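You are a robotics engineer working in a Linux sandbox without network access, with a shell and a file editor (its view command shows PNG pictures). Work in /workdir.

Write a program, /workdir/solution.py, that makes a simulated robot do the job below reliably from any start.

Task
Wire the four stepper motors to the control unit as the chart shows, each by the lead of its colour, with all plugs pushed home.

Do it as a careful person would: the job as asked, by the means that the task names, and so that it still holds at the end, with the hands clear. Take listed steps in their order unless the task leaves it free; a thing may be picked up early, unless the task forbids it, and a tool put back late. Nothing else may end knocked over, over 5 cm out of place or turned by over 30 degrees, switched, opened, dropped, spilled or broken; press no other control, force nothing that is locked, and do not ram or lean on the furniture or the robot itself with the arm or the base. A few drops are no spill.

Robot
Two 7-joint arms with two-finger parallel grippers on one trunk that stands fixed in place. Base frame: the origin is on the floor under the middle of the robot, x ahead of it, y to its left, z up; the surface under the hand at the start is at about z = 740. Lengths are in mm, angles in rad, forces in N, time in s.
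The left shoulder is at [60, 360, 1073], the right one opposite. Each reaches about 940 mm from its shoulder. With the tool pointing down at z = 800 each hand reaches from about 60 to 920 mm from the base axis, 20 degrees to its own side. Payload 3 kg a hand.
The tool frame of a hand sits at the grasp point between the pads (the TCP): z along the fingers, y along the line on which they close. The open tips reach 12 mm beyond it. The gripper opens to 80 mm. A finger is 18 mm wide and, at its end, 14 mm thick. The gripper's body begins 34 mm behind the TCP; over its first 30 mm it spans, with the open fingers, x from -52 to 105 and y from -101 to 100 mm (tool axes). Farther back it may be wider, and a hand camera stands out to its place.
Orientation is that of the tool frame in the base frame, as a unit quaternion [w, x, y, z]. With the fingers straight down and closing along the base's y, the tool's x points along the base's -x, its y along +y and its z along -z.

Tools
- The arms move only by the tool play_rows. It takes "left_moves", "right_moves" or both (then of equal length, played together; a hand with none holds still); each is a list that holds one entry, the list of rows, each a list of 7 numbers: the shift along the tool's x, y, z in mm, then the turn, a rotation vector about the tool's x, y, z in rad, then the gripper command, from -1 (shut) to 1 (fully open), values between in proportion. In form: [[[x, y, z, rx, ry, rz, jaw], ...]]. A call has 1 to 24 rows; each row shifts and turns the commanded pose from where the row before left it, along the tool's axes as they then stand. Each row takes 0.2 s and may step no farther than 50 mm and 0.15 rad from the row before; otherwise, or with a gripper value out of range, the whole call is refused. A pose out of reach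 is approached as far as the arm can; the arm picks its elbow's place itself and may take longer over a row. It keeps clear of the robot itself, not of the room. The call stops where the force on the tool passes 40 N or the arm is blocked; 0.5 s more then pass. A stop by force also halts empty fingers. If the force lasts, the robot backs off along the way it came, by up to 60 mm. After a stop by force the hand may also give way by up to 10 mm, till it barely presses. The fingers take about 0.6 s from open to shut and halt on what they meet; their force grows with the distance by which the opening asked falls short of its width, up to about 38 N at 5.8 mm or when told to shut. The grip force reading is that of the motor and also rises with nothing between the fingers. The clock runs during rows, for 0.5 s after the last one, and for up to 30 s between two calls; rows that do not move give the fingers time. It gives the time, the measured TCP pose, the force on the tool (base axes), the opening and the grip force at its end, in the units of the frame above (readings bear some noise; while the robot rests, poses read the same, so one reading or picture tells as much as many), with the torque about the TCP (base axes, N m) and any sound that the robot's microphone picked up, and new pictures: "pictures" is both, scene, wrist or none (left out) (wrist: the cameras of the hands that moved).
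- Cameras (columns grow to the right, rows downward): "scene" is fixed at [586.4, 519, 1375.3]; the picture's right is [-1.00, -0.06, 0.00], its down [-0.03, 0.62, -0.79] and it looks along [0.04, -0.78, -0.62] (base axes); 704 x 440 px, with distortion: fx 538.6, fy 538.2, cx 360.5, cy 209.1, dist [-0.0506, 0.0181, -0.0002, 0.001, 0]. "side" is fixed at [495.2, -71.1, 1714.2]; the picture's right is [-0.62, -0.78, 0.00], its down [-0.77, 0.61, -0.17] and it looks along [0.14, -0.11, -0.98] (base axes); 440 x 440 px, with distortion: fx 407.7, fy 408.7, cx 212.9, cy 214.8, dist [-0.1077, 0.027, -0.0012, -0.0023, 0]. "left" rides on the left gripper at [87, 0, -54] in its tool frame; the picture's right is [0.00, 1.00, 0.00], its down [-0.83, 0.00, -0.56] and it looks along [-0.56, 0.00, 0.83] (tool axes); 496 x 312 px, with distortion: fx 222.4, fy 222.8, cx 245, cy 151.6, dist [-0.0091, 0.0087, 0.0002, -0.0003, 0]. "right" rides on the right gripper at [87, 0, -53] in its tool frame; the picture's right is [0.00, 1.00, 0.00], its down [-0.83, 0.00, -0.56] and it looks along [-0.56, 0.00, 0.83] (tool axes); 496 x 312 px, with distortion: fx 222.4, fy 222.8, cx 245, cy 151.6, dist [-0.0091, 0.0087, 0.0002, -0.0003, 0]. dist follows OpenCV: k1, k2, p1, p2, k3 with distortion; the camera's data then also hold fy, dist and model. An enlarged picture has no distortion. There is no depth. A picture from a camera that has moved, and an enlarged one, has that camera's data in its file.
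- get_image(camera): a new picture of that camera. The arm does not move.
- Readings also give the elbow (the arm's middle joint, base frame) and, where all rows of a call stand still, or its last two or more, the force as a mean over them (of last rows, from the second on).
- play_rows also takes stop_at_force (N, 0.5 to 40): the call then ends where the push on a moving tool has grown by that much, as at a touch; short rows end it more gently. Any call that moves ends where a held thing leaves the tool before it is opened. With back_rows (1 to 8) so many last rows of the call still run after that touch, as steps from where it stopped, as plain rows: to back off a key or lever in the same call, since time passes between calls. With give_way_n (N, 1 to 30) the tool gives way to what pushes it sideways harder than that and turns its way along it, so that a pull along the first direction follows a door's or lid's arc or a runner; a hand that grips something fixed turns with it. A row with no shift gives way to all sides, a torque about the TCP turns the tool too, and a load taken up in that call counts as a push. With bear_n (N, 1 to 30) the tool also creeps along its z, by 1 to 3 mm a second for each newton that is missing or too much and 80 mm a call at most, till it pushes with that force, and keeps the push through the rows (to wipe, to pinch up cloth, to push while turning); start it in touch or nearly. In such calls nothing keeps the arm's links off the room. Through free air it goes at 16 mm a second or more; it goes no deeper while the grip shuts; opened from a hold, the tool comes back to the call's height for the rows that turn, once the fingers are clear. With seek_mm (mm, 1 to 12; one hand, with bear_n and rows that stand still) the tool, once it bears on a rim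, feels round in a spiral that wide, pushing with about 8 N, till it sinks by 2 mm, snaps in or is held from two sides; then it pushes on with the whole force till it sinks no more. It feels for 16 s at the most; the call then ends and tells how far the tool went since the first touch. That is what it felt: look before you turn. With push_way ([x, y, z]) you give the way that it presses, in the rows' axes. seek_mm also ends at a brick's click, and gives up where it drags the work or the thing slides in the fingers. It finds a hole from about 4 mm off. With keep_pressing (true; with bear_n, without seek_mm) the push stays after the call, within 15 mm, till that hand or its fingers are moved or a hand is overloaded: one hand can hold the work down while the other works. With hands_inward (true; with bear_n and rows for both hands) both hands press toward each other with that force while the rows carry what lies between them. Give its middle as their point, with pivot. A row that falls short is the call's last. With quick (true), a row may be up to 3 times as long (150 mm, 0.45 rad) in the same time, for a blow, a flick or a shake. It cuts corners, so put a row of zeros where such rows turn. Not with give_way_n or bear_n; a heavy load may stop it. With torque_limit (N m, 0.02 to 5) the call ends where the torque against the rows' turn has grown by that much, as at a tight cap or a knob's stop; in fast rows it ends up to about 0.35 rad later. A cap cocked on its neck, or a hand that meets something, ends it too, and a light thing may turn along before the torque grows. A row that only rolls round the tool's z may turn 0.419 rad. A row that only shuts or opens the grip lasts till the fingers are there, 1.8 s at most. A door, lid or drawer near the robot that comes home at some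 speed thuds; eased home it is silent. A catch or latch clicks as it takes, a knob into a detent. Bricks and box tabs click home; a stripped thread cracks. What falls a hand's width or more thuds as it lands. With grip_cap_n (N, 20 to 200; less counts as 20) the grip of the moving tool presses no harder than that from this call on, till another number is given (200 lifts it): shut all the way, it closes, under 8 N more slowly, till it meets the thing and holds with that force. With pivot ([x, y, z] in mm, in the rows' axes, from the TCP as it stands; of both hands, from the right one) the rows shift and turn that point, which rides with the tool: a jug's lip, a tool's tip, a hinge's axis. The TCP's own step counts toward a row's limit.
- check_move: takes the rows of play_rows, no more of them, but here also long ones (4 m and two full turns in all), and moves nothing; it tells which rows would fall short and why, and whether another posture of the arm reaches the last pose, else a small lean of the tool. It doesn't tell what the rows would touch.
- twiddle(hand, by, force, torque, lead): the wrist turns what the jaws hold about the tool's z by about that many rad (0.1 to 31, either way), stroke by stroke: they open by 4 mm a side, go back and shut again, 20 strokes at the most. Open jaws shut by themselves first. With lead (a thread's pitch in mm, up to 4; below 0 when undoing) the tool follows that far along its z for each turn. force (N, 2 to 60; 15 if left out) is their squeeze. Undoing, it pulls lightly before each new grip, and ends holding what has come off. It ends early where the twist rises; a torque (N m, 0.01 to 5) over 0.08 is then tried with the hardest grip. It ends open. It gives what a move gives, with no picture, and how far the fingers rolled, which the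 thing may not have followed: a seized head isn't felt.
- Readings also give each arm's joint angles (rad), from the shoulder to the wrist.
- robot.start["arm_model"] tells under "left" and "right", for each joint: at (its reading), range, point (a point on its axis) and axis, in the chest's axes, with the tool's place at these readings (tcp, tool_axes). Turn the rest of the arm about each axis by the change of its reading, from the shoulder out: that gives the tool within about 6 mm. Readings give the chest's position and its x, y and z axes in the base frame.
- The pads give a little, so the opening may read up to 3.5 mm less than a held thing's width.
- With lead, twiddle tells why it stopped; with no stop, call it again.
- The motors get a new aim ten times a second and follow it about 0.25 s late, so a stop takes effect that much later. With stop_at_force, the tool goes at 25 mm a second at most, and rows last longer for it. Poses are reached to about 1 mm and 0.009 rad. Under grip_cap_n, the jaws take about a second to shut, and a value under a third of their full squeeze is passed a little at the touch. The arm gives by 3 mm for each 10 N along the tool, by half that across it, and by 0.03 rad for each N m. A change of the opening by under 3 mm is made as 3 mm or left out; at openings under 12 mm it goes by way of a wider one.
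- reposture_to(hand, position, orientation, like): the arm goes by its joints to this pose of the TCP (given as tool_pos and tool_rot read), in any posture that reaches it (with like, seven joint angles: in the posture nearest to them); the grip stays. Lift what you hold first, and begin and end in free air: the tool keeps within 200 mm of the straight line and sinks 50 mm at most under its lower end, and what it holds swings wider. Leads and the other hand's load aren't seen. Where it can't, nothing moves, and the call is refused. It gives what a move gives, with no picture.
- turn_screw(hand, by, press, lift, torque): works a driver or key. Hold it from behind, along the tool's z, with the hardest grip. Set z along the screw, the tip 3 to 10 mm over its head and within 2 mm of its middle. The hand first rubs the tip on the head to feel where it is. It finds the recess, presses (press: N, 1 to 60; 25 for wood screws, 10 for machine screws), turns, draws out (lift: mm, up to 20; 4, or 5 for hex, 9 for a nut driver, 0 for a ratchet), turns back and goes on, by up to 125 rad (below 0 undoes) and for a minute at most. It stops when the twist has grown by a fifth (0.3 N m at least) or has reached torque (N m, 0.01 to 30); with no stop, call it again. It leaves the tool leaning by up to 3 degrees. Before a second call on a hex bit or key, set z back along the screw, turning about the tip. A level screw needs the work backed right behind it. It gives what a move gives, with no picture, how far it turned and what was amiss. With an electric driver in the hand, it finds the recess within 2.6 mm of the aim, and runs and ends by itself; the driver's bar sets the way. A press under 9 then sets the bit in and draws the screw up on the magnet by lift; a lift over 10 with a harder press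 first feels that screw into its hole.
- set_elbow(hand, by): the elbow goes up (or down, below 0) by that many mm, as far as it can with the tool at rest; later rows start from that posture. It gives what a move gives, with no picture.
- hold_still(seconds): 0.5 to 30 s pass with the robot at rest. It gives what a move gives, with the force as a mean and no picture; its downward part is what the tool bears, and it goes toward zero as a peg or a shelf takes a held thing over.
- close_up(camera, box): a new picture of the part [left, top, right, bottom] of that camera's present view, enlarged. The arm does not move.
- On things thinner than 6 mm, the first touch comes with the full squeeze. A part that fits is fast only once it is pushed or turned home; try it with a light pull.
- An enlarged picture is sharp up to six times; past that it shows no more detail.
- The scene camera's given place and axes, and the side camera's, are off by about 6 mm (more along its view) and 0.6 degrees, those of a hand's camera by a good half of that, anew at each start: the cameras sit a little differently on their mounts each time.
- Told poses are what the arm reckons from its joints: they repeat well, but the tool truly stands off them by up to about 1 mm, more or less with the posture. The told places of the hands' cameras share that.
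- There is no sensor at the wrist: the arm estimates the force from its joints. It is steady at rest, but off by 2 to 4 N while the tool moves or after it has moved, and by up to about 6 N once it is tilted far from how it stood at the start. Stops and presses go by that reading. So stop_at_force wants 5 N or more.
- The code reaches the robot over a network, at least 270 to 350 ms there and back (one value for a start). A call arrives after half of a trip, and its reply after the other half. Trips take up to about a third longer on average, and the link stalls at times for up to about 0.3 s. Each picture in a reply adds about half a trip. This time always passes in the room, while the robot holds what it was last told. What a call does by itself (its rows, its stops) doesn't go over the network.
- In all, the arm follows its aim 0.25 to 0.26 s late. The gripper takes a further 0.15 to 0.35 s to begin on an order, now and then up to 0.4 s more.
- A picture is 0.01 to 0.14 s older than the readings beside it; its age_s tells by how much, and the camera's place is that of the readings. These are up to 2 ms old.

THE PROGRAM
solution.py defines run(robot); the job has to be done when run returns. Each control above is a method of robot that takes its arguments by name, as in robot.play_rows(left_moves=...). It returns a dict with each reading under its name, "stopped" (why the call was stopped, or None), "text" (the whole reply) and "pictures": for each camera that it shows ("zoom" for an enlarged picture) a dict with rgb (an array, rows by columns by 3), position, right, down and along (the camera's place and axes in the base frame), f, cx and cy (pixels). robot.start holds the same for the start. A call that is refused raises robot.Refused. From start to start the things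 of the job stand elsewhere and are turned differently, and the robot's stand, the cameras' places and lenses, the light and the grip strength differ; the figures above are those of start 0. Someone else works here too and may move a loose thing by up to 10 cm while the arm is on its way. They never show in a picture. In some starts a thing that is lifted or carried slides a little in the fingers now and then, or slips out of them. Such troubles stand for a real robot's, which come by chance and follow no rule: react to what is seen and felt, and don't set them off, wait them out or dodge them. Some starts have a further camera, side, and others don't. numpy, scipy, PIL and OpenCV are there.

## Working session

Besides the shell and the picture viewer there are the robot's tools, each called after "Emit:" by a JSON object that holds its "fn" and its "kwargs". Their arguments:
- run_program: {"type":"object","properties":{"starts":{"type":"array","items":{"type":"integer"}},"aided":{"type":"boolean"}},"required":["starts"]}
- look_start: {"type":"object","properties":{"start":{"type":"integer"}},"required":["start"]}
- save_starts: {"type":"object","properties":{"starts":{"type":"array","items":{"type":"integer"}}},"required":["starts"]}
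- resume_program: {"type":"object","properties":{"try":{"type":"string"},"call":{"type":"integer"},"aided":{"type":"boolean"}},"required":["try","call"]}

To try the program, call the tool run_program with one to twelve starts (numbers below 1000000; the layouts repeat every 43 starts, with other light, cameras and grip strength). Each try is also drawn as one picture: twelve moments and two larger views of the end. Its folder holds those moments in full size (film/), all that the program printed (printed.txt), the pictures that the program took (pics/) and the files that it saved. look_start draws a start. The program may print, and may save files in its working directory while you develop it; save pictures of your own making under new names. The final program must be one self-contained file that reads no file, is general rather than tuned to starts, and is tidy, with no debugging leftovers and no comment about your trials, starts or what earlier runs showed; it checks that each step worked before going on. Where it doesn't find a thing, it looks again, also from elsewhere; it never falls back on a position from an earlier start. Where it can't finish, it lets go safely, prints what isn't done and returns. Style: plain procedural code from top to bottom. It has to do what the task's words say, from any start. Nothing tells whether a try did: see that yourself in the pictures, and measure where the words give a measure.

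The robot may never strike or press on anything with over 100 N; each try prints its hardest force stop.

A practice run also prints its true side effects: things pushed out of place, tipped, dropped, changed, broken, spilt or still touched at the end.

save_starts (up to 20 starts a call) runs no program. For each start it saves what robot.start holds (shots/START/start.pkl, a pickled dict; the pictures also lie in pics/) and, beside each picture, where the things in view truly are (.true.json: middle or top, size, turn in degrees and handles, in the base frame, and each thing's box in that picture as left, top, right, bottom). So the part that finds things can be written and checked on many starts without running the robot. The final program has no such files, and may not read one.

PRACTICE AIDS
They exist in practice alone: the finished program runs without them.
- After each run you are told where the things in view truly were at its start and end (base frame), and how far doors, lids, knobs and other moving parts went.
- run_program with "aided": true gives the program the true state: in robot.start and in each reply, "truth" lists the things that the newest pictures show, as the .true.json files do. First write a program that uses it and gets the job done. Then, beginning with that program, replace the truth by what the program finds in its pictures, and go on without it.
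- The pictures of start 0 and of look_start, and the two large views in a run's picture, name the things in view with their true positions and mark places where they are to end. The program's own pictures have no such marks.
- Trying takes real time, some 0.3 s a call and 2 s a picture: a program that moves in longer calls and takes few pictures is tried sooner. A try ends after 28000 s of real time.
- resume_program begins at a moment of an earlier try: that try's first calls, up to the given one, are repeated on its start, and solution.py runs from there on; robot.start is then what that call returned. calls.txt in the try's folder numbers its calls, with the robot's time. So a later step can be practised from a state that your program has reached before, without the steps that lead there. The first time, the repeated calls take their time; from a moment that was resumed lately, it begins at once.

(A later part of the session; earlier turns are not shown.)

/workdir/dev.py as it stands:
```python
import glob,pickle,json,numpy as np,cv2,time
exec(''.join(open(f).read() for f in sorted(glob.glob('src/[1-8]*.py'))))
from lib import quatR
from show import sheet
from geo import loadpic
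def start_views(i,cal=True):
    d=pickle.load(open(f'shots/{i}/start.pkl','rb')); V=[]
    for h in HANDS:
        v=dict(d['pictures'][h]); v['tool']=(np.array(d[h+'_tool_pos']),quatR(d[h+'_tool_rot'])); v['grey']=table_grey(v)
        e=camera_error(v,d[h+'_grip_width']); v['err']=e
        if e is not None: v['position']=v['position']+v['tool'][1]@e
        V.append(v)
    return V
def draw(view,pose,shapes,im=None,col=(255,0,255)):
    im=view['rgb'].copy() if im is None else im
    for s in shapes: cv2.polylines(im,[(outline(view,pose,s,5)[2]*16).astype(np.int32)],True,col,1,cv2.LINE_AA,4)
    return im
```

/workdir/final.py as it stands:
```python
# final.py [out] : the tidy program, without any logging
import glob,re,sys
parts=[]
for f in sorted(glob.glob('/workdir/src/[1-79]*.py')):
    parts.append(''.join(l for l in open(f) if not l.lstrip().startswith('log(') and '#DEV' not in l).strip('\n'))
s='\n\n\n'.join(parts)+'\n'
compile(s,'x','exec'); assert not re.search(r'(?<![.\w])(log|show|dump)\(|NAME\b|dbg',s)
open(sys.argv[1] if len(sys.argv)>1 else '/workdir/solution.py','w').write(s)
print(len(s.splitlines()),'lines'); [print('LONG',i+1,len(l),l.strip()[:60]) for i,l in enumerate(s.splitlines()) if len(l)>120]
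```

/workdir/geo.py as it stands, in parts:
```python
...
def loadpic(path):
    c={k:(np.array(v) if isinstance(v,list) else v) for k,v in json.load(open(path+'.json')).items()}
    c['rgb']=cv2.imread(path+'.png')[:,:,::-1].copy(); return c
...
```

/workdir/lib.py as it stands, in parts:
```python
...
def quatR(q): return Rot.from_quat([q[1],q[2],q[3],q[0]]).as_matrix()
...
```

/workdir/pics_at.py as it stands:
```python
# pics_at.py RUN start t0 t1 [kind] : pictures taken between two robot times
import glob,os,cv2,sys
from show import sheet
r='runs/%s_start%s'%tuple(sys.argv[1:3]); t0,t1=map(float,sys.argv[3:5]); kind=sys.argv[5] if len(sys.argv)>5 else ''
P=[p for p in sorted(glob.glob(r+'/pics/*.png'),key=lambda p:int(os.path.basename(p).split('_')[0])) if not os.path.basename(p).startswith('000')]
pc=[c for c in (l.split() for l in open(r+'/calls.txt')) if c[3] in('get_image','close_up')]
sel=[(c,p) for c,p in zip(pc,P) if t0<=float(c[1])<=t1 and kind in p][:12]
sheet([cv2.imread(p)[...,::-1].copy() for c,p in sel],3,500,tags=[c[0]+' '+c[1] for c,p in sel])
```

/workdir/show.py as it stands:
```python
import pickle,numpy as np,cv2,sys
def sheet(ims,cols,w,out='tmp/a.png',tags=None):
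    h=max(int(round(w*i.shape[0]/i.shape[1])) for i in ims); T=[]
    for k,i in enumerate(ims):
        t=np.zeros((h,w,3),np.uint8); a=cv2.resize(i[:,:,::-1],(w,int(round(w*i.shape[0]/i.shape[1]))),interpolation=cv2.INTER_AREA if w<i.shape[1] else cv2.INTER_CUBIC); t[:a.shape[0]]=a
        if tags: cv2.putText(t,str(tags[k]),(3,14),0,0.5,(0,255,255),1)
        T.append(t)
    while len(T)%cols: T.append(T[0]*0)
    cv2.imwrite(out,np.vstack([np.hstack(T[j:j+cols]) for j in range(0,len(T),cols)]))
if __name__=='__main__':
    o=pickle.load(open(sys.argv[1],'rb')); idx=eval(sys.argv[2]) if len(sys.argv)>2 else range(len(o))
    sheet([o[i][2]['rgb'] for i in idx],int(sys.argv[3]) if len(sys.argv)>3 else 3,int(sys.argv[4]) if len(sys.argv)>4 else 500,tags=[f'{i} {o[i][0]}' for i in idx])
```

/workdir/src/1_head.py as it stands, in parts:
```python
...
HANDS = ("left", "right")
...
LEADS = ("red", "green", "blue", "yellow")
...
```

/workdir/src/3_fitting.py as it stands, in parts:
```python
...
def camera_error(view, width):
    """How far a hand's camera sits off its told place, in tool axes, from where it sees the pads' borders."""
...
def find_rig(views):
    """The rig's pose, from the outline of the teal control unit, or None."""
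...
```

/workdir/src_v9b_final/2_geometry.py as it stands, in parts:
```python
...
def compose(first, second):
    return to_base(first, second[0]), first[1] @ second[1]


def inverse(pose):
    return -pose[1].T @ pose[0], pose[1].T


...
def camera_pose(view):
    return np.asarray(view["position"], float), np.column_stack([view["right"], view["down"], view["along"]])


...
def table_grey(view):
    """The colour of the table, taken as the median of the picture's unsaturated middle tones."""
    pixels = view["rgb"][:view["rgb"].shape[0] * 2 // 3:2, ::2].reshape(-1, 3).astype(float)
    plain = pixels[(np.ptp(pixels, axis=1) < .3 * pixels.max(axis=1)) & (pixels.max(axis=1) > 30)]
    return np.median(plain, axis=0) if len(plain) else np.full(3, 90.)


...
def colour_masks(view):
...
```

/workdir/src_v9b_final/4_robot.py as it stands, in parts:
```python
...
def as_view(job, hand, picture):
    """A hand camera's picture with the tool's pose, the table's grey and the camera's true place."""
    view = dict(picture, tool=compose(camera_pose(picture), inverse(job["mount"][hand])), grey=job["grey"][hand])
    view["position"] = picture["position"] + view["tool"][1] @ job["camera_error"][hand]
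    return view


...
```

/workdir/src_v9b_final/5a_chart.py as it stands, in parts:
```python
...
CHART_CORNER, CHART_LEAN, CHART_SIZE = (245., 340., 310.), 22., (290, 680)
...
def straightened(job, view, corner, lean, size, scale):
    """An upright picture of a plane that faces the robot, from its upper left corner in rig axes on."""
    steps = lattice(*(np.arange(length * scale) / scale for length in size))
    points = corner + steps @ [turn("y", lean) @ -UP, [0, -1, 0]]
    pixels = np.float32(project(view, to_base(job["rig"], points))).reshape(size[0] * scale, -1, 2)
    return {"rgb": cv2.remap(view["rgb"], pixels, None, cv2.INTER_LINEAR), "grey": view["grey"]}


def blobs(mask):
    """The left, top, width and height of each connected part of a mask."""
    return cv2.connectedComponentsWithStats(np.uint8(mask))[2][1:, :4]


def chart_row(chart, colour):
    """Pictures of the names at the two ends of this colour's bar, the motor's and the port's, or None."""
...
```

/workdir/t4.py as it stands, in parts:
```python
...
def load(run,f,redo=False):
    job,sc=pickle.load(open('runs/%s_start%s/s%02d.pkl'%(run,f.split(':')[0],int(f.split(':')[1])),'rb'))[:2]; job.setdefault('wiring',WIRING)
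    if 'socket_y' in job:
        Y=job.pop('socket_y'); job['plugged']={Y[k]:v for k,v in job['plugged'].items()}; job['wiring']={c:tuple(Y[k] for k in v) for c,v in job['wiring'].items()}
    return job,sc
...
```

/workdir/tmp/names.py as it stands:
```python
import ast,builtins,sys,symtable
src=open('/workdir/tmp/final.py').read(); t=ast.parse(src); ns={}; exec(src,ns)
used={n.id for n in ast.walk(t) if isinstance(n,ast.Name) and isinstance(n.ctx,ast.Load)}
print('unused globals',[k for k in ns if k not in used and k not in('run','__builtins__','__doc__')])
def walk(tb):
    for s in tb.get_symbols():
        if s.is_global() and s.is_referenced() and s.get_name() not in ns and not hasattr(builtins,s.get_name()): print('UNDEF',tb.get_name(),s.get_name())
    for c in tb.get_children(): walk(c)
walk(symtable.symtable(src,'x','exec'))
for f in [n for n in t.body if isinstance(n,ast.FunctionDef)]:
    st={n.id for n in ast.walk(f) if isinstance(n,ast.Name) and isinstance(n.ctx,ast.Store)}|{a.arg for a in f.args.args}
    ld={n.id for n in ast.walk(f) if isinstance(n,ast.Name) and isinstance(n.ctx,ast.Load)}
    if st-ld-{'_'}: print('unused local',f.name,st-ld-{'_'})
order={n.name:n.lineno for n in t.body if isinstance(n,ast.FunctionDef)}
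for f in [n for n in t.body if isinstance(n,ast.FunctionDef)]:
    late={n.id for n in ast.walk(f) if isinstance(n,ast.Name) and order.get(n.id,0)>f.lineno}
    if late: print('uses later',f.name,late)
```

```bash
cd /workdir && python3 final.py tmp/final.py; python3 tmp/names.py; python3 final.py && cp -r src src_v10 && python3 -m py_compile solution.py && wc -l solution.py && grep -nE "log\(|#DEV|pickle|open\(|truth|dump\(" solution.py; md5sum solution.py
```

```text
1779 lines
unused globals []
UNDEF top hand
UNDEF top yaw
uses later falling_edges {'rise'}
1779 lines
1779 solution.py
265:    image = np.log(balanced(view)[..., 0] + .15)
327:    darkness = -np.log(view["rgb"].mean(axis=2) + 15)
3410d126fa7d282680e23099992235ec  solution.py
```

Emit:
{"fn": "run_program", "kwargs": {"starts": [600,601,602,603,604,605,606,607,608,609,610,611]}}

```text
start 600: the program ran to its end; ended at 758 s after 391 calls; force stops 0; side effects: none; picture: runs/049_start600/film.png
truly, at the start (base frame, mm): red lead middle [585.0, 143.0, 742.0]; red plug middle [597.0, 26.0, 746.0], turned -163.0 degrees; red plug middle [641.0, 39.0, 746.0], turned -163.0 degrees; green lead middle [688.0, -204.0, 742.0]; green plug middle [692.0, -86.0, 746.0], turned -13.0 degrees; green plug middle [737.0, -96.0, 746.0], turned -13.0 degrees; blue lead middle [715.0, 194.0, 742.0]; blue plug middle [695.0, 78.0, 746.0], turned -179.0 degrees; blue plug middle [741.0, 79.0, 746.0], turned -179.0 degrees; yellow lead middle [616.0, -198.0, 742.0]; yellow plug middle [593.0, -83.0, 746.0], turned 0.0 degrees; yellow plug middle [639.0, -82.0, 746.0], turned 0.0 degrees; levelling nut middle [641.0, 298.0, 747.0], turned 0.0 degrees; levelling nut middle [713.0,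 310.0, 747.0], turned 0.0 degrees; levelling nut middle [641.0, 373.0, 747.0], turned 0.0 degrees; levelling nut middle [713.0, 385.0, 747.0], turned 0.0 degrees
truly, at the end (base frame, mm): red lead middle [659.0, 83.0, 759.0]; red plug middle [772.0, 36.0, 780.0], turned -89.0 degrees; red plug middle [772.0, 120.0, 780.0], turned -90.0 degrees; green lead middle [675.0, -128.0, 761.0]; green plug middle [772.0, -8.0, 780.0], turned -89.0 degrees; green plug middle [772.0, -250.0, 780.0], turned -90.0 degrees; blue lead middle [675.0, 68.0, 763.0]; blue plug middle [772.0, -52.0, 780.0], turned -90.0 degrees; blue plug middle [772.0, 190.0, 780.0], turned -89.0 degrees; yellow lead middle [659.0, -144.0, 759.0]; yellow plug middle [772.0, -96.0, 780.0], turned -90.0 degrees; yellow plug middle [772.0, -180.0, 780.0], turned -90.0 degrees; levelling nut middle [641.0, 373.0, 747.0], turned 0.0 degrees; levelling nut middle [641.0, 298.0, 747.0], turned 0.0 degrees; levelling nut middle [713.0, 385.0, 747.0], turned 0.0 degrees; levelling nut middle [713.0, 310.0, 747.0], turned 0.0 degrees
All four motors are wired, with all plugs pushed home.

start 601: the program ran to its end; ended at 37 s after 21 calls; force stops 0; side effects: none; picture: runs/049_start601/film.png
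truly, at the start (base frame, mm): red lead middle [550.0, 108.0, 741.0]; red plug middle [587.0, -4.0, 746.0], turned -150.0 degrees; red plug middle [627.0, 19.0, 746.0], turned -150.0 degrees; green lead middle [747.0, -201.0, 742.0]; green plug middle [698.0, -99.0, 746.0], turned 24.0 degrees; green plug middle [740.0, -81.0, 746.0], turned 24.0 degrees; blue lead middle [713.0, 115.0, 742.0]; blue plug middle [688.0, 0.0, 746.0], turned 179.0 degrees; blue plug middle [734.0, -1.0, 746.0], turned 179.0 degrees; yellow lead middle [640.0, -290.0, 742.0]; yellow plug middle [609.0, -176.0, 746.0], turned 4.0 degrees; yellow plug middle [655.0, -173.0, 746.0], turned 4.0 degrees; levelling nut middle [641.0, 298.0, 747.0], turned 0.0 degrees; levelling nut middle [713.0, 310.0, 747.0], turned 0.0 degrees; levelling nut middle [641.0, 373.0, 747.0], turned 0.0 degrees; levelling nut middle [713.0, 385.0, 747.0], turned 0.0 degrees
truly, at the end (base frame, mm): red lead middle [550.0, 108.0, 741.0]; red plug middle [587.0, -4.0, 746.0], turned -150.0 degrees; red plug middle [627.0, 19.0, 746.0], turned -150.0 degrees; green lead middle [747.0, -201.0, 742.0]; green plug middle [698.0, -99.0, 746.0], turned 24.0 degrees; green plug middle [740.0, -81.0, 746.0], turned 24.0 degrees; blue lead middle [713.0, 115.0, 742.0]; blue plug middle [688.0, 0.0, 746.0], turned 179.0 degrees; blue plug middle [734.0, -1.0, 746.0], turned 179.0 degrees; yellow lead middle [640.0, -290.0, 742.0]; yellow plug middle [609.0, -176.0, 746.0], turned 4.0 degrees; yellow plug middle [655.0, -173.0, 746.0], turned 4.0 degrees; levelling nut middle [641.0, 373.0, 747.0], turned 0.0 degrees; levelling nut middle [641.0, 298.0, 747.0], turned 0.0 degrees; levelling nut middle [713.0, 385.0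, 747.0], turned 0.0 degrees; levelling nut middle [713.0, 310.0, 747.0], turned 0.0 degrees
Not done: no lead is plugged in, as the rig or its chart could not be made out.

start 602: the program ran to its end; ended at 757 s after 403 calls; force stops 0; side effects: none; picture: runs/049_start602/film.png
truly, at the start (base frame, mm): red lead middle [635.0, 92.0, 742.0]; red plug middle [627.0, -25.0, 746.0], turned -173.0 degrees; red plug middle [672.0, -20.0, 746.0], turned -173.0 degrees; green lead middle [736.0, -291.0, 742.0]; green plug middle [694.0, -180.0, 746.0], turned 10.0 degrees; green plug middle [740.0, -173.0, 746.0], turned 9.0 degrees; blue lead middle [746.0, 46.0, 742.0]; blue plug middle [709.0, -65.0, 746.0], turned 173.0 degrees; blue plug middle [754.0, -71.0, 746.0], turned 173.0 degrees; yellow lead middle [662.0, -206.0, 742.0]; yellow plug middle [625.0, -96.0, 746.0], turned 13.0 degrees; yellow plug middle [670.0, -86.0, 746.0], turned 13.0 degrees; levelling nut middle [641.0, 198.0, 747.0], turned 0.0 degrees; levelling nut middle [641.0, 273.0, 747.0], turned 0.0 degrees; levelling nut middle [713.0, 210.0, 747.0], turned 0.0 degrees; levelling nut middle [713.0, 285.0, 747.0], turned 0.0 degrees
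truly, at the end (base frame, mm): red lead middle [659.0, -17.0, 759.0]; red plug middle [772.0, -64.0, 780.0], turned -91.0 degrees; red plug middle [772.0, 20.0, 780.0], turned -90.0 degrees; green lead middle [673.0, -227.0, 761.0]; green plug middle [772.0, -109.0, 780.0], turned -88.0 degrees; green plug middle [771.0, -349.0, 780.0], turned -93.0 degrees; blue lead middle [673.0, -31.0, 765.0]; blue plug middle [772.0, -151.0, 780.0], turned -92.0 degrees; blue plug middle [772.0, 90.0, 780.0], turned -89.0 degrees; yellow lead middle [659.0, -235.0, 760.0]; yellow plug middle [772.0, -196.0, 780.0], turned -91.0 degrees; yellow plug middle [771.0, -280.0, 780.0], turned -90.0 degrees; levelling nut middle [641.0, 273.0, 747.0], turned 0.0 degrees; levelling nut middle [713.0, 285.0, 747.0], turned 0.0 degrees; levelling nut middle [641.0, 198.0, 747.0], turned 0.0 degrees; heated bed middle [755.0, 450.0, 759.0], turned -90.0 degrees
All four motors are wired, with all plugs pushed home.

start 603: the program ran to its end; ended at 805 s after 410 calls; force stops 0; side effects: none; picture: runs/049_start603/film.png
truly, at the start (base frame, mm): red lead middle [627.0, 118.0, 742.0]; red plug middle [591.0, 6.0, 746.0], turned 174.0 degrees; red plug middle [637.0, 1.0, 746.0], turned 174.0 degrees; green lead middle [703.0, -231.0, 742.0]; green plug middle [703.0, -113.0, 746.0], turned -11.0 degrees; green plug middle [748.0, -122.0, 746.0], turned -11.0 degrees; blue lead middle [736.0, 114.0, 742.0]; blue plug middle [699.0, 2.0, 746.0], turned 173.0 degrees; blue plug middle [745.0, -4.0, 746.0], turned 173.0 degrees; yellow lead middle [616.0, -246.0, 742.0]; yellow plug middle [583.0, -133.0, 746.0], turned 5.0 degrees; yellow plug middle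 [629.0, -129.0, 746.0], turned 5.0 degrees; levelling nut middle [641.0, 298.0, 747.0], turned 0.0 degrees; levelling nut middle [641.0, 373.0, 747.0], turned 0.0 degrees; levelling nut middle [713.0, 310.0, 747.0], turned 0.0 degrees; levelling nut middle [713.0, 385.0, 747.0], turned 0.0 degrees
truly, at the end (base frame, mm): red lead middle [659.0, 83.0, 759.0]; red plug middle [772.0, 35.0, 780.0], turned -87.0 degrees; red plug middle [772.0, 120.0, 780.0], turned -91.0 degrees; green lead middle [674.0, -128.0, 763.0]; green plug middle [772.0, -8.0, 780.0], turned -89.0 degrees; green plug middle [772.0, -250.0, 780.0], turned -90.0 degrees; blue lead middle [674.0, 69.0, 761.0]; blue plug middle [772.0, -52.0, 780.0], turned -91.0 degrees; blue plug middle [772.0, 190.0, 780.0], turned -89.0 degrees; yellow lead middle [659.0, -144.0, 759.0]; yellow plug middle [772.0, -96.0, 780.0], turned -89.0 degrees; yellow plug middle [772.0, -180.0, 780.0], turned -90.0 degrees; levelling nut middle [641.0, 373.0, 747.0], turned 0.0 degrees; levelling nut middle [641.0, 298.0, 747.0], turned 0.0 degrees; levelling nut middle [713.0, 385.0, 747.0], turned 0.0 degrees; levelling nut middle [713.0, 310.0, 747.0], turned 0.0 degrees
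All four motors are wired, with all plugs pushed home.

start 604: the program ran to its end; ended at 777 s after 411 calls; force stops 1, the hardest at 40 N; side effects: none; picture: runs/049_start604/film.png
truly, at the start (base frame, mm): red lead middle [574.0, 160.0, 742.0]; red plug middle [582.0, 43.0, 746.0], turned -165.0 degrees; red plug middle [627.0, 55.0, 746.0], turned -165.0 degrees; green lead middle [749.0, -269.0, 742.0]; green plug middle [705.0, -161.0, 746.0], turned 15.0 degrees; green plug middle [750.0, -149.0, 746.0], turned 15.0 degrees; blue lead middle [721.0, 60.0, 742.0]; blue plug middle [690.0, -53.0, 746.0], turned 176.0 degrees; blue plug middle [736.0, -57.0, 746.0], turned 176.0 degrees; yellow lead middle [649.0, -191.0, 742.0]; yellow plug middle [587.0, -90.0, 746.0], turned 21.0 degrees; yellow plug middle [630.0, -74.0, 746.0], turned 21.0 degrees; levelling nut middle [641.0, 298.0, 747.0], turned 0.0 degrees; levelling nut middle [713.0, 310.0, 747.0], turned 0.0 degrees; levelling nut middle [641.0, 373.0, 747.0], turned 0.0 degrees; linear bearing middle [789.0, 315.0, 751.0], turned -90.0 degrees
truly, at the end (base frame, mm): red lead middle [660.0, 85.0, 758.0]; red plug middle [772.0, 36.0, 780.0], turned -90.0 degrees; red plug middle [772.0, 120.0, 780.0], turned -91.0 degrees; green lead middle [674.0, -127.0, 764.0]; green plug middle [772.0, -8.0, 780.0], turned -89.0 degrees; green plug middle [772.0, -250.0, 780.0], turned -90.0 degrees; blue lead middle [676.0, 65.0, 762.0]; blue plug middle [772.0, -52.0, 780.0], turned -90.0 degrees; blue plug middle [772.0, 190.0, 780.0], turned -88.0 degrees; yellow lead middle [660.0, -149.0, 762.0]; yellow plug middle [772.0, -96.0, 780.0], turned -90.0 degrees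; yellow plug middle [772.0, -180.0, 780.0], turned -90.0 degrees; levelling nut middle [641.0, 373.0, 747.0], turned 0.0 degrees; levelling nut middle [641.0, 298.0, 747.0], turned 0.0 degrees; levelling nut middle [713.0, 385.0, 747.0], turned 0.0 degrees; levelling nut middle [713.0, 310.0, 747.0], turned 0.0 degrees
All four motors are wired, with all plugs pushed home.

start 605: the program ran to its end; ended at 879 s after 470 calls; force stops 1, the hardest at 40 N; side effects: none; picture: runs/049_start605/film.png
truly, at the start (base frame, mm): red lead middle [648.0, 123.0, 744.0]; red plug middle [586.0, 22.0, 746.0], turned 159.0 degrees; red plug middle [632.0, 6.0, 747.0], turned 160.0 degrees; green lead middle [741.0, -220.0, 742.0]; green plug middle [697.0, -110.0, 746.0], turned 11.0 degrees; green plug middle [743.0, -101.0, 746.0], turned 11.0 degrees; blue lead middle [648.0, 109.0, 744.0]; blue plug middle [696.0, 0.0, 746.0], turned -144.0 degrees; blue plug middle [733.0, 28.0, 747.0], turned -145.0 degrees; yellow lead middle [570.0, -192.0, 742.0]; yellow plug middle [585.0, -75.0, 746.0], turned -18.0 degrees; yellow plug middle [628.0, -90.0, 746.0], turned -18.0 degrees; levelling nut middle [641.0, 298.0, 747.0], turned 0.0 degrees; levelling nut middle [641.0, 373.0, 747.0], turned 0.0 degrees; levelling nut middle [713.0, 310.0, 747.0], turned 0.0 degrees; levelling nut middle [713.0, 385.0, 747.0], turned 0.0 degrees
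truly, at the end (base frame, mm): red lead middle [659.0, 85.0, 759.0]; red plug middle [772.0, 36.0, 780.0], turned -90.0 degrees; red plug middle [772.0, 120.0, 780.0], turned -90.0 degrees; green lead middle [674.0, -130.0, 762.0]; green plug middle [772.0, -8.0, 780.0], turned -89.0 degrees; green plug middle [772.0, -250.0, 780.0], turned -91.0 degrees; blue lead middle [674.0, 72.0, 760.0]; blue plug middle [772.0, -52.0, 780.0], turned -91.0 degrees; blue plug middle [772.0, 189.0, 780.0], turned -89.0 degrees; yellow lead middle [659.0, -145.0, 759.0]; yellow plug middle [772.0, -96.0, 780.0], turned -89.0 degrees; yellow plug middle [772.0, -180.0, 780.0], turned -89.0 degrees; levelling nut middle [641.0, 373.0, 747.0], turned 0.0 degrees; levelling nut middle [641.0, 298.0, 747.0], turned 0.0 degrees; levelling nut middle [713.0, 385.0, 747.0], turned 0.0 degrees; levelling nut middle [713.0, 310.0, 747.0], turned 0.0 degrees
All four motors are wired, with all plugs pushed home.

start 606: the program ran to its end; ended at 1007 s after 487 calls; force stops 0; side effects: none; picture: runs/049_start606/film.png
truly, at the start (base frame, mm): red lead middle [548.0, 155.0, 741.0]; red plug middle [587.0, 44.0, 746.0], turned -149.0 degrees; red plug middle [626.0, 67.0, 746.0], turned -149.0 degrees; green lead middle [743.0, -183.0, 743.0]; green plug middle [714.0, -60.0, 747.0], turned 3.0 degrees; green plug middle [773.0, -74.0, 746.0], turned 3.0 degrees; blue lead middle [744.0, 148.0, 742.0]; blue plug middle [704.0, 38.0, 746.0], turned 170.0 degrees; blue plug middle [749.0, 29.0, 746.0], turned 170.0 degrees; yellow lead middle [704.0, -152.0, 743.0]; yellow plug middle [618.0, -66.0, 746.0], turned 35.0 degrees; yellow plug middle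 [660.0, -46.0, 746.0], turned 34.0 degrees; levelling nut middle [641.0, 298.0, 747.0], turned 0.0 degrees; levelling nut middle [713.0, 310.0, 747.0], turned 0.0 degrees; levelling nut middle [641.0, 373.0, 747.0], turned 0.0 degrees; levelling nut middle [713.0, 385.0, 747.0], turned 0.0 degrees
truly, at the end (base frame, mm): red lead middle [660.0, 86.0, 760.0]; red plug middle [772.0, 36.0, 781.0], turned -90.0 degrees; red plug middle [772.0, 120.0, 780.0], turned -90.0 degrees; green lead middle [684.0, -120.0, 763.0]; green plug middle [772.0, -9.0, 780.0], turned -88.0 degrees; green plug middle [772.0, -250.0, 780.0], turned -91.0 degrees; blue lead middle [674.0, 69.0, 763.0]; blue plug middle [772.0, -52.0, 780.0], turned -91.0 degrees; blue plug middle [772.0, 190.0, 780.0], turned -89.0 degrees; yellow lead middle [692.0, -162.0, 760.0]; yellow plug middle [772.0, -96.0, 780.0], turned -91.0 degrees; yellow plug middle [772.0, -179.0, 780.0], turned -92.0 degrees; levelling nut middle [641.0, 373.0, 747.0], turned 0.0 degrees; levelling nut middle [641.0, 298.0, 747.0], turned 0.0 degrees; levelling nut middle [713.0, 385.0, 747.0], turned 0.0 degrees; levelling nut middle [713.0, 310.0, 747.0], turned 0.0 degrees
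All four motors are wired, with all plugs pushed home.

start 607: the program ran to its end; ended at 669 s after 370 calls; force stops 0; side effects: none; picture: runs/049_start607/film.png
truly, at the start (base frame, mm): red lead middle [644.0, 148.0, 742.0]; red plug middle [616.0, 34.0, 746.0], turned 177.0 degrees; red plug middle [662.0, 32.0, 746.0], turned 177.0 degrees; green lead middle [687.0, -280.0, 745.0]; green plug middle [699.0, -160.0, 746.0], turned -15.0 degrees; green plug middle [743.0, -177.0, 746.0], turned -16.0 degrees; blue lead middle [693.0, 47.0, 743.0]; blue plug middle [648.0, -65.0, 746.0], turned -168.0 degrees; blue plug middle [693.0, -56.0, 746.0], turned -168.0 degrees; yellow lead middle [648.0, -288.0, 742.0]; yellow plug middle [587.0, -194.0, 746.0], turned 18.0 degrees; yellow plug middle [625.0, -167.0, 746.0], turned 16.0 degrees; levelling nut middle [641.0, 248.0, 747.0], turned 0.0 degrees; levelling nut middle [641.0, 323.0, 747.0], turned 0.0 degrees; levelling nut middle [713.0, 260.0, 747.0], turned 0.0 degrees; levelling nut middle [713.0, 335.0, 747.0], turned 0.0 degrees
truly, at the end (base frame, mm): red lead middle [660.0, 36.0, 759.0]; red plug middle [772.0, -14.0, 780.0], turned -89.0 degrees; red plug middle [772.0, 70.0, 780.0], turned -91.0 degrees; green lead middle [673.0, -178.0, 766.0]; green plug middle [772.0, -58.0, 780.0], turned -89.0 degrees; green plug middle [772.0, -300.0, 780.0], turned -91.0 degrees; blue lead middle [679.0, 28.0, 762.0]; blue plug middle [772.0, -102.0, 780.0], turned -91.0 degrees; blue plug middle [772.0, 140.0, 780.0], turned -89.0 degrees; yellow lead middle [659.0, -194.0, 759.0]; yellow plug middle [772.0, -146.0, 780.0], turned -89.0 degrees; yellow plug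 middle [772.0, -230.0, 780.0], turned -90.0 degrees; levelling nut middle [641.0, 323.0, 747.0], turned 0.0 degrees; levelling nut middle [641.0, 248.0, 747.0], turned 0.0 degrees; levelling nut middle [713.0, 335.0, 747.0], turned 0.0 degrees; levelling nut middle [713.0, 260.0, 747.0], turned 0.0 degrees
All four motors are wired, with all plugs pushed home.

start 608: the program ran to its end; ended at 695 s after 375 calls; force stops 0; side effects: none; picture: runs/049_start608/film.png
truly, at the start (base frame, mm): red lead middle [601.0, 192.0, 742.0]; red plug middle [584.0, 75.0, 746.0], turned -177.0 degrees; red plug middle [630.0, 78.0, 746.0], turned -177.0 degrees; green lead middle [731.0, -180.0, 743.0]; green plug middle [693.0, -69.0, 746.0], turned 12.0 degrees; green plug middle [739.0, -63.0, 746.0], turned 5.0 degrees; blue lead middle [709.0, 118.0, 742.0]; blue plug middle [679.0, 4.0, 746.0], turned 177.0 degrees; blue plug middle [725.0, 1.0, 746.0], turned 177.0 degrees; yellow lead middle [701.0, -251.0, 743.0]; yellow plug middle [625.0, -158.0, 746.0], turned 29.0 degrees; yellow plug middle [656.0, -148.0, 747.0], turned 40.0 degrees; levelling nut middle [641.0, 298.0, 747.0], turned 0.0 degrees; levelling nut middle [713.0, 310.0, 747.0], turned 0.0 degrees; levelling nut middle [641.0, 373.0, 747.0], turned 0.0 degrees; levelling nut middle [713.0, 385.0, 747.0], turned 0.0 degrees
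truly, at the end (base frame, mm): red lead middle [659.0, 85.0, 759.0]; red plug middle [772.0, 36.0, 780.0], turned -90.0 degrees; red plug middle [772.0, 120.0, 780.0], turned -90.0 degrees; green lead middle [675.0, -129.0, 761.0]; green plug middle [772.0, -8.0, 780.0], turned -89.0 degrees; green plug middle [772.0, -250.0, 780.0], turned -90.0 degrees; blue lead middle [675.0, 69.0, 761.0]; blue plug middle [772.0, -52.0, 780.0], turned -91.0 degrees; blue plug middle [772.0, 190.0, 780.0], turned -90.0 degrees; yellow lead middle [660.0, -148.0, 759.0]; yellow plug middle [772.0, -96.0, 780.0], turned -90.0 degrees; yellow plug middle [772.0, -180.0, 780.0], turned -90.0 degrees; levelling nut middle [641.0, 373.0, 747.0], turned 0.0 degrees; levelling nut middle [641.0, 298.0, 747.0], turned 0.0 degrees; levelling nut middle [713.0, 385.0, 747.0], turned 0.0 degrees; levelling nut middle [713.0, 310.0, 747.0], turned 0.0 degrees
All four motors are wired, with all plugs pushed home.

start 609: the program ran to its end; ended at 852 s after 449 calls; force stops 0; side effects: none; picture: runs/049_start609/film.png
truly, at the start (base frame, mm): red lead middle [672.0, 227.0, 742.0]; red plug middle [617.0, 123.0, 746.0], turned 163.0 degrees; red plug middle [661.0, 109.0, 746.0], turned 163.0 degrees; green lead middle [729.0, -221.0, 742.0]; green plug middle [688.0, -111.0, 746.0], turned 9.0 degrees; green plug middle [733.0, -103.0, 746.0], turned 9.0 degrees; blue lead middle [732.0, 95.0, 742.0]; blue plug middle [713.0, -21.0, 746.0], turned -178.0 degrees; blue plug middle [759.0, -20.0, 746.0], turned -178.0 degrees; yellow lead middle [653.0, -114.0, 742.0]; yellow plug middle [624.0, -3.0, 746.0], turned 10.0 degrees; yellow plug middle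 [670.0, 5.0, 746.0], turned 10.0 degrees; levelling nut middle [641.0, 298.0, 747.0], turned 0.0 degrees; levelling nut middle [713.0, 310.0, 747.0], turned 0.0 degrees; levelling nut middle [641.0, 373.0, 747.0], turned 0.0 degrees; levelling nut middle [713.0, 385.0, 747.0], turned 0.0 degrees
truly, at the end (base frame, mm): red lead middle [660.0, 88.0, 759.0]; red plug middle [772.0, 36.0, 780.0], turned -90.0 degrees; red plug middle [772.0, 120.0, 780.0], turned -90.0 degrees; green lead middle [674.0, -128.0, 764.0]; green plug middle [772.0, -8.0, 780.0], turned -89.0 degrees; green plug middle [772.0, -250.0, 780.0], turned -90.0 degrees; blue lead middle [674.0, 68.0, 764.0]; blue plug middle [772.0, -52.0, 780.0], turned -90.0 degrees; blue plug middle [772.0, 190.0, 780.0], turned -89.0 degrees; yellow lead middle [659.0, -133.0, 760.0]; yellow plug middle [772.0, -96.0, 780.0], turned -90.0 degrees; yellow plug middle [772.0, -180.0, 780.0], turned -90.0 degrees; levelling nut middle [641.0, 373.0, 747.0], turned 0.0 degrees; levelling nut middle [641.0, 298.0, 747.0], turned 0.0 degrees; levelling nut middle [713.0, 385.0, 747.0], turned 0.0 degrees; levelling nut middle [714.0, 312.0, 747.0], turned -2.0 degrees
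All four motors are wired, with all plugs pushed home.

start 610: the program ran to its end; ended at 707 s after 374 calls; force stops 0; side effects: none; picture: runs/049_start610/film.png
truly, at the start (base frame, mm): red lead middle [597.0, 194.0, 742.0]; red plug middle [608.0, 77.0, 746.0], turned -163.0 degrees; red plug middle [652.0, 90.0, 746.0], turned -163.0 degrees; green lead middle [700.0, -209.0, 742.0]; green plug middle [702.0, -91.0, 746.0], turned -12.0 degrees; green plug middle [747.0, -100.0, 746.0], turned -12.0 degrees; blue lead middle [720.0, 176.0, 742.0]; blue plug middle [698.0, 60.0, 746.0], turned -179.0 degrees; blue plug middle [744.0, 60.0, 746.0], turned -179.0 degrees; yellow lead middle [582.0, -234.0, 742.0]; yellow plug middle [614.0, -121.0, 746.0], turned -27.0 degrees; yellow plug middle [655.0, -141.0, 746.0], turned -27.0 degrees; levelling nut middle [641.0, 298.0, 747.0], turned 0.0 degrees; levelling nut middle [641.0, 373.0, 747.0], turned 0.0 degrees; levelling nut middle [713.0, 310.0, 747.0], turned 0.0 degrees; levelling nut middle [713.0, 385.0, 747.0], turned 0.0 degrees
truly, at the end (base frame, mm): red lead middle [659.0, 83.0, 759.0]; red plug middle [772.0, 36.0, 780.0], turned -89.0 degrees; red plug middle [772.0, 120.0, 780.0], turned -90.0 degrees; green lead middle [674.0, -128.0, 764.0]; green plug middle [772.0, -8.0, 780.0], turned -90.0 degrees; green plug middle [772.0, -250.0, 780.0], turned -91.0 degrees; blue lead middle [674.0, 69.0, 765.0]; blue plug middle [772.0, -52.0, 780.0], turned -91.0 degrees; blue plug middle [772.0, 190.0, 780.0], turned -90.0 degrees; yellow lead middle [659.0, -144.0, 759.0]; yellow plug middle [772.0, -96.0, 780.0], turned -90.0 degrees; yellow plug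 middle [772.0, -180.0, 780.0], turned -90.0 degrees; levelling nut middle [641.0, 373.0, 747.0], turned 0.0 degrees; levelling nut middle [641.0, 298.0, 747.0], turned 0.0 degrees; levelling nut middle [713.0, 385.0, 747.0], turned 0.0 degrees; levelling nut middle [713.0, 310.0, 747.0], turned 0.0 degrees
All four motors are wired, with all plugs pushed home.

start 611: the program ran to its end; ended at 777 s after 421 calls; force stops 0; side effects: none; picture: runs/049_start611/film.png
truly, at the start (base frame, mm): red lead middle [661.0, 168.0, 742.0]; red plug middle [588.0, 74.0, 746.0], turned 150.0 degrees; red plug middle [630.0, 56.0, 746.0], turned 155.0 degrees; green lead middle [735.0, -248.0, 742.0]; green plug middle [683.0, -141.0, 746.0], turned 15.0 degrees; green plug middle [728.0, -130.0, 746.0], turned 15.0 degrees; blue lead middle [752.0, 191.0, 742.0]; blue plug middle [725.0, 89.0, 746.0], turned 180.0 degrees; blue plug middle [753.0, 65.0, 746.0], turned 173.0 degrees; yellow lead middle [646.0, -137.0, 742.0]; yellow plug middle [628.0, -24.0, 746.0], turned 5.0 degrees; yellow plug middle [674.0, -20.0, 746.0], turned 5.0 degrees; levelling nut middle [641.0, 298.0, 747.0], turned 0.0 degrees; levelling nut middle [713.0, 310.0, 747.0], turned 0.0 degrees; levelling nut middle [641.0, 373.0, 747.0], turned 0.0 degrees; levelling nut middle [713.0, 385.0, 747.0], turned 0.0 degrees
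truly, at the end (base frame, mm): red lead middle [659.0, 84.0, 759.0]; red plug middle [772.0, 36.0, 780.0], turned -90.0 degrees; red plug middle [772.0, 120.0, 780.0], turned -90.0 degrees; green lead middle [673.0, -128.0, 765.0]; green plug middle [772.0, -8.0, 780.0], turned -89.0 degrees; green plug middle [772.0, -250.0, 780.0], turned -91.0 degrees; blue lead middle [673.0, 69.0, 766.0]; blue plug middle [772.0, -52.0, 780.0], turned -91.0 degrees; blue plug middle [772.0, 190.0, 780.0], turned -89.0 degrees; yellow lead middle [659.0, -131.0, 760.0]; yellow plug middle [772.0, -96.0, 780.0], turned -91.0 degrees; yellow plug middle [772.0, -180.0, 780.0], turned -90.0 degrees; levelling nut middle [641.0, 373.0, 747.0], turned 0.0 degrees; levelling nut middle [641.0, 298.0, 747.0], turned 0.0 degrees; levelling nut middle [713.0, 385.0, 747.0], turned 0.0 degrees; levelling nut middle [713.0, 310.0, 747.0], turned 0.0 degrees
All four motors are wired, with all plugs pushed home.
```

```bash
cd /workdir; cat runs/049_start601/calls.txt; cat src/5a_chart.py; python3 pics_at.py 049 601 0 40
```

```text
1 1.7 s play_rows
2 2.1 s get_image
3 2.6 s get_image
4 6.5 s play_rows
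5 8.7 s play_rows
6 9.1 s get_image
7 9.6 s close_up
8 12.6 s play_rows
9 15.7 s play_rows
10 16.0 s get_image
11 16.5 s close_up
12 20.1 s play_rows
13 23.2 s play_rows
14 23.6 s get_image
15 24.1 s close_up
16 27.6 s play_rows
17 31.1 s play_rows
18 31.4 s get_image
19 31.9 s close_up
20 35.1 s play_rows
21 37.0 s play_rows
# ---------------------------------------------------------------- reading the chart

CHART_CORNER, CHART_LEAN, CHART_SIZE = (245., 340., 310.), 22., (290, 680)
CHART_STOPS = (("right", 0, 300, 42), ("left", 40, 320, 40), ("right", -90, 270, 46), ("left", 130, 270, 46))


def straightened(job, view, corner, lean, size, scale):
    """An upright picture of a plane that faces the robot, from its upper left corner in rig axes on."""
    steps = lattice(*(np.arange(length * scale) / scale for length in size))
    points = corner + steps @ [turn("y", lean) @ -UP, [0, -1, 0]]
    pixels = np.float32(project(view, to_base(job["rig"], points))).reshape(size[0] * scale, -1, 2)
    return {"rgb": cv2.remap(view["rgb"], pixels, None, cv2.INTER_LINEAR), "grey": view["grey"]}


def blobs(mask):
    """The left, top, width and height of each connected part of a mask."""
    return cv2.connectedComponentsWithStats(np.uint8(mask))[2][1:, :4]


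def chart_row(chart, colour):
    """Pictures of the names at the two ends of this colour's bar, the motor's and the port's, or None."""
    mask = colour_masks(chart)[colour]
    bars = [bar for bar in blobs(mask) if bar[2] > max(100, 3 * bar[3])]
    if len(bars) != 1:
        return None
    left, top, width, height = bars[0]
    names = []
    for end, before, after in ((left, 70, 4), (left + width - 1, 4, 90)):
        level = top + int(np.nonzero(mask[top:top + height, max(end - 8, 0):end + 9])[0].mean())
        window = chart["rgb"][max(level - 33, 0):level + 24, max(end - before, 0):end + after, 0]
        light = cv2.threshold(window, 0, 1, cv2.THRESH_OTSU)[1]
        glyphs = np.array([(x, y, x + w, y + h) for x, y, w, h in blobs(light)
                           if h > 15 and x * y > 0 and x + w < light.shape[1] and y + h < light.shape[0]])
        if not len(glyphs):
            return None
        (x, y), (right, bottom) = glyphs.min(axis=0)[:2], glyphs.max(axis=0)[2:]
        names.append(window[y - 1:bottom + 1, x - 1:right + 1])
    return names


def label_likeness(job, view, socket, name):
    """How well the label over a socket matches a name from the chart, up to 1."""
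    label = straightened(job, view, (0. if socket in PORTS else 15., socket + 16, 72.), 0., (24, 32), 4)["rgb"][..., 0]
    label = label if socket in PORTS else 255 - label
    templates = [cv2.resize(name, None, fx=stretch * scale, fy=scale)
                 for scale in np.arange(38, 54, 2) / len(name) for stretch in (.85, .92, 1., 1.08)]
    return max((cv2.matchTemplate(label, template, cv2.TM_CCOEFF_NORMED).max()
                for template in templates if template.shape[1] < label.shape[1] - 3), default=0.)


def read_wiring(job):
    """Find each lead's motor and port from the chart and the rig's labels. Returns whether that worked."""
    scores = np.zeros((2, len(LEADS), len(LEADS)))
    for hand, y, height, tilt in CHART_STOPS:
        clear_for(job, hand)
        look_from(job, {hand: compose(job["rig"], (np.array([-190., y, height]), hand_rotation(0, tilt)))})
        view = look_closely(job, hand, to_base(job["rig"], lattice((180,), (-320, 320), (140,))), 0)
        chart = straightened(job, view, CHART_CORNER, CHART_LEAN, CHART_SIZE, 1)
        rows = [chart_row(chart, colour) for colour in LEADS]
        log('chart',hand,[row and [name.shape for name in row] for row in rows])
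        if None in rows:
            continue
        for side, sockets in enumerate((MOTORS, PORTS)):
            for first in (0, 2):
                view = look_closely(job, hand, to_base(job["rig"], lattice((8,), sockets[first:first + 2], (60,))), 30)
                scores[side, :, first:first + 2] += [[label_likeness(job, view, socket, row[side])
                                                      for socket in sockets[first:first + 2]] for row in rows]
        log(scores.round(2))
        motors, ports = (linear_sum_assignment(-part)[1] for part in scores)
        job["wiring"] = {colour: (MOTORS[i], PORTS[k]) for colour, i, k in zip(LEADS, motors, ports)}
        if np.array_equal(scores.argmax(axis=2), [motors, ports]) and scores.max(axis=2).min() > .7:
            break
    return "wiring" in job
```

View /workdir/tmp/a.png

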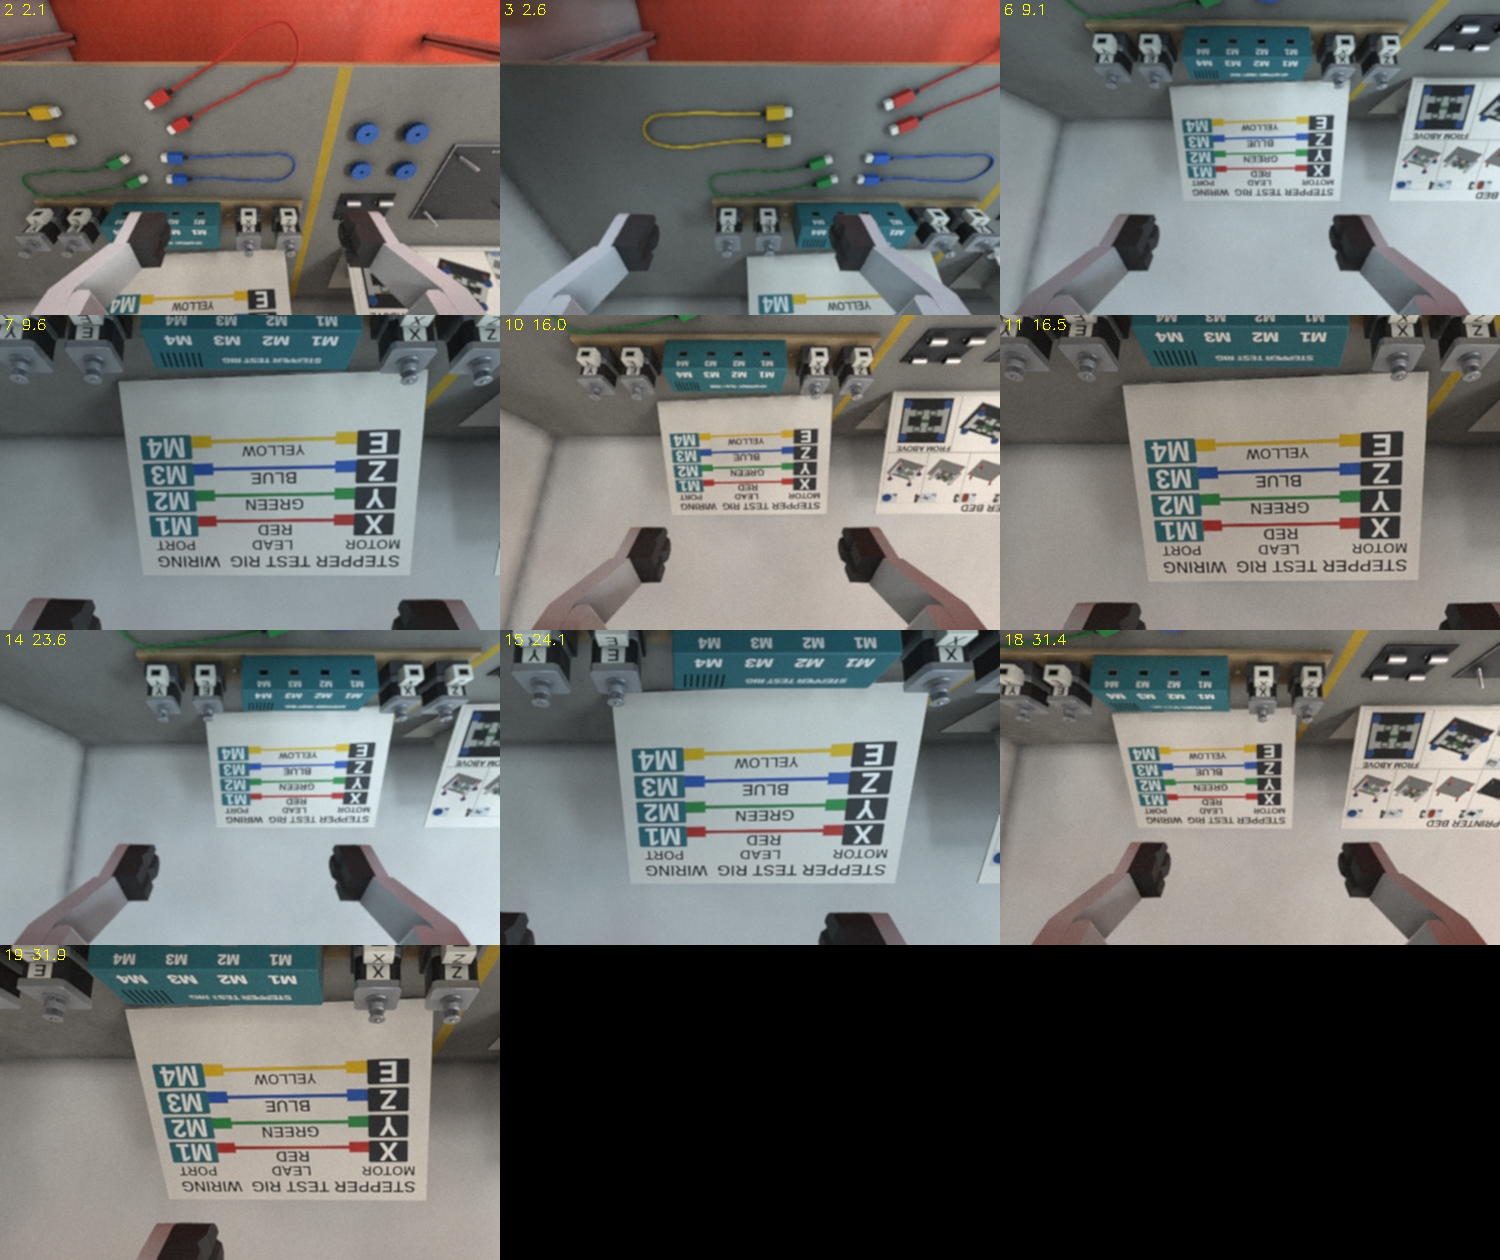

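Emit:
{"fn": "save_starts", "kwargs": {"starts": [601]}}

```text
shots/601: start.pkl, pics/000_scene.true.json, pics/000_right.true.json, pics/000_left.true.json, pics/000_side.true.json
```

```bash
cd /workdir && ls runs/049_start601/pics; cat > tchart.py <<'EOF'
# rebuild the chart views of a run offline
import sys,os
from dev import *
def chart_views(r):
    P=sorted(glob.glob(r+'/pics/*.json'),key=lambda p:(int(os.path.basename(p).split('_')[0]),p))
    L=lambda p:loadpic(p[:-5])
    job={'mount':{},'grey':{},'camera_error':{h:np.zeros(3) for h in HANDS}}
    if os.path.exists(r+'/s00.pkl'): job,_=pickle.load(open(r+'/s00.pkl','rb'))
    else:
        d=pickle.load(open('shots/%s/start.pkl'%r.split('start')[1],'rb'))
        for h in HANDS: job['mount'][h]=compose(inverse((np.array(d[h+'_tool_pos']),quatR(d[h+'_tool_rot']))),camera_pose(d['pictures'][h]))
        V=[]
        for h in HANDS:
            pic=L([p for p in P if p.endswith(h+'.json') and '/000' not in p][0]); job['grey'][h]=table_grey(pic)
            job['camera_error'][h]=camera_error(as_view(job,h,pic),80); V.append(as_view(job,h,pic))
        job['rig']=find_rig(V)
    out=[]
    for i,p in enumerate(P[:30]):
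        if p.endswith('zoom.json') and not P[i-1].endswith('zoom.json'):
            h=P[i-1].split('_')[-1][:-5]; pic=L(P[i-1])
            if abs(pic['along'][2])>.5: continue
            job['grey'][h]=table_grey(pic)
            labels=[as_view(job,h,L(q)) for q in P[i+1:i+5] if q.endswith('zoom.json')] if P[i+1:] and P[i+1].endswith('zoom.json') else []
            out.append((as_view(job,h,L(p)),labels))
    return job,out
if __name__=='__main__':
    job,out=chart_views(sys.argv[1]); ims=[]
    for v,_ in out:
        chart=straightened(job,v,CHART_CORNER,CHART_LEAN,CHART_SIZE,1); M=colour_masks(chart)
        print(v['grey'],[(c,[b.tolist() for b in blobs(M[c]) if b[2]>30],chart_row(chart,c) is not None) for c in LEADS])
        m=np.zeros_like(chart['rgb'])
        for c,col in zip(LEADS,((255,0,0),(0,255,0),(80,80,255),(255,255,0))): m[M[c]]=col
        ims+=[chart['rgb'],m]
    sheet(ims,2,680)
EOF
OMP_NUM_THREADS=1 python3 tchart.py runs/049_start601
```

```text
000_left.json
000_left.png
000_right.json
000_right.png
000_scene.json
000_scene.png
000_side.json
000_side.png
002_left.json
002_left.png
003_right.json
003_right.png
007_right.json
007_right.png
008_zoom.json
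008_zoom.png
012_left.json
012_left.png
013_zoom.json
013_zoom.png
017_right.json
017_right.png
018_zoom.json
018_zoom.png
022_left.json
022_left.png
023_zoom.json
023_zoom.png
[118. 129. 132.] [('red', [[322, 113, 86, 13], [206, 115, 101, 13]], False), ('green', [], False), ('blue', [[205, 179, 208, 19]], True), ('yellow', [[351, 215, 63, 13]], False)]
[134. 132. 127.] [('red', [[199, 109, 203, 16]], True), ('green', [[345, 142, 60, 13], [200, 147, 32, 13]], False), ('blue', [[199, 176, 209, 20]], True), ('yellow', [[201, 211, 208, 20]], True)]
[129. 140. 144.] [('red', [[388, 119, 34, 12], [218, 120, 41, 12], [299, 124, 48, 2]], False), ('green', [[392, 151, 32, 13]], False), ('blue', [[215, 184, 210, 17]], True), ('yellow', [[390, 219, 35, 12]], False)]
[140. 136. 131.] [('red', [[188, 119, 199, 14]], False), ('green', [[189, 154, 85, 13], [319, 158, 31, 1]], False), ('blue', [[189, 184, 205, 18]], True), ('yellow', [[191, 219, 205, 18]], True)]
```

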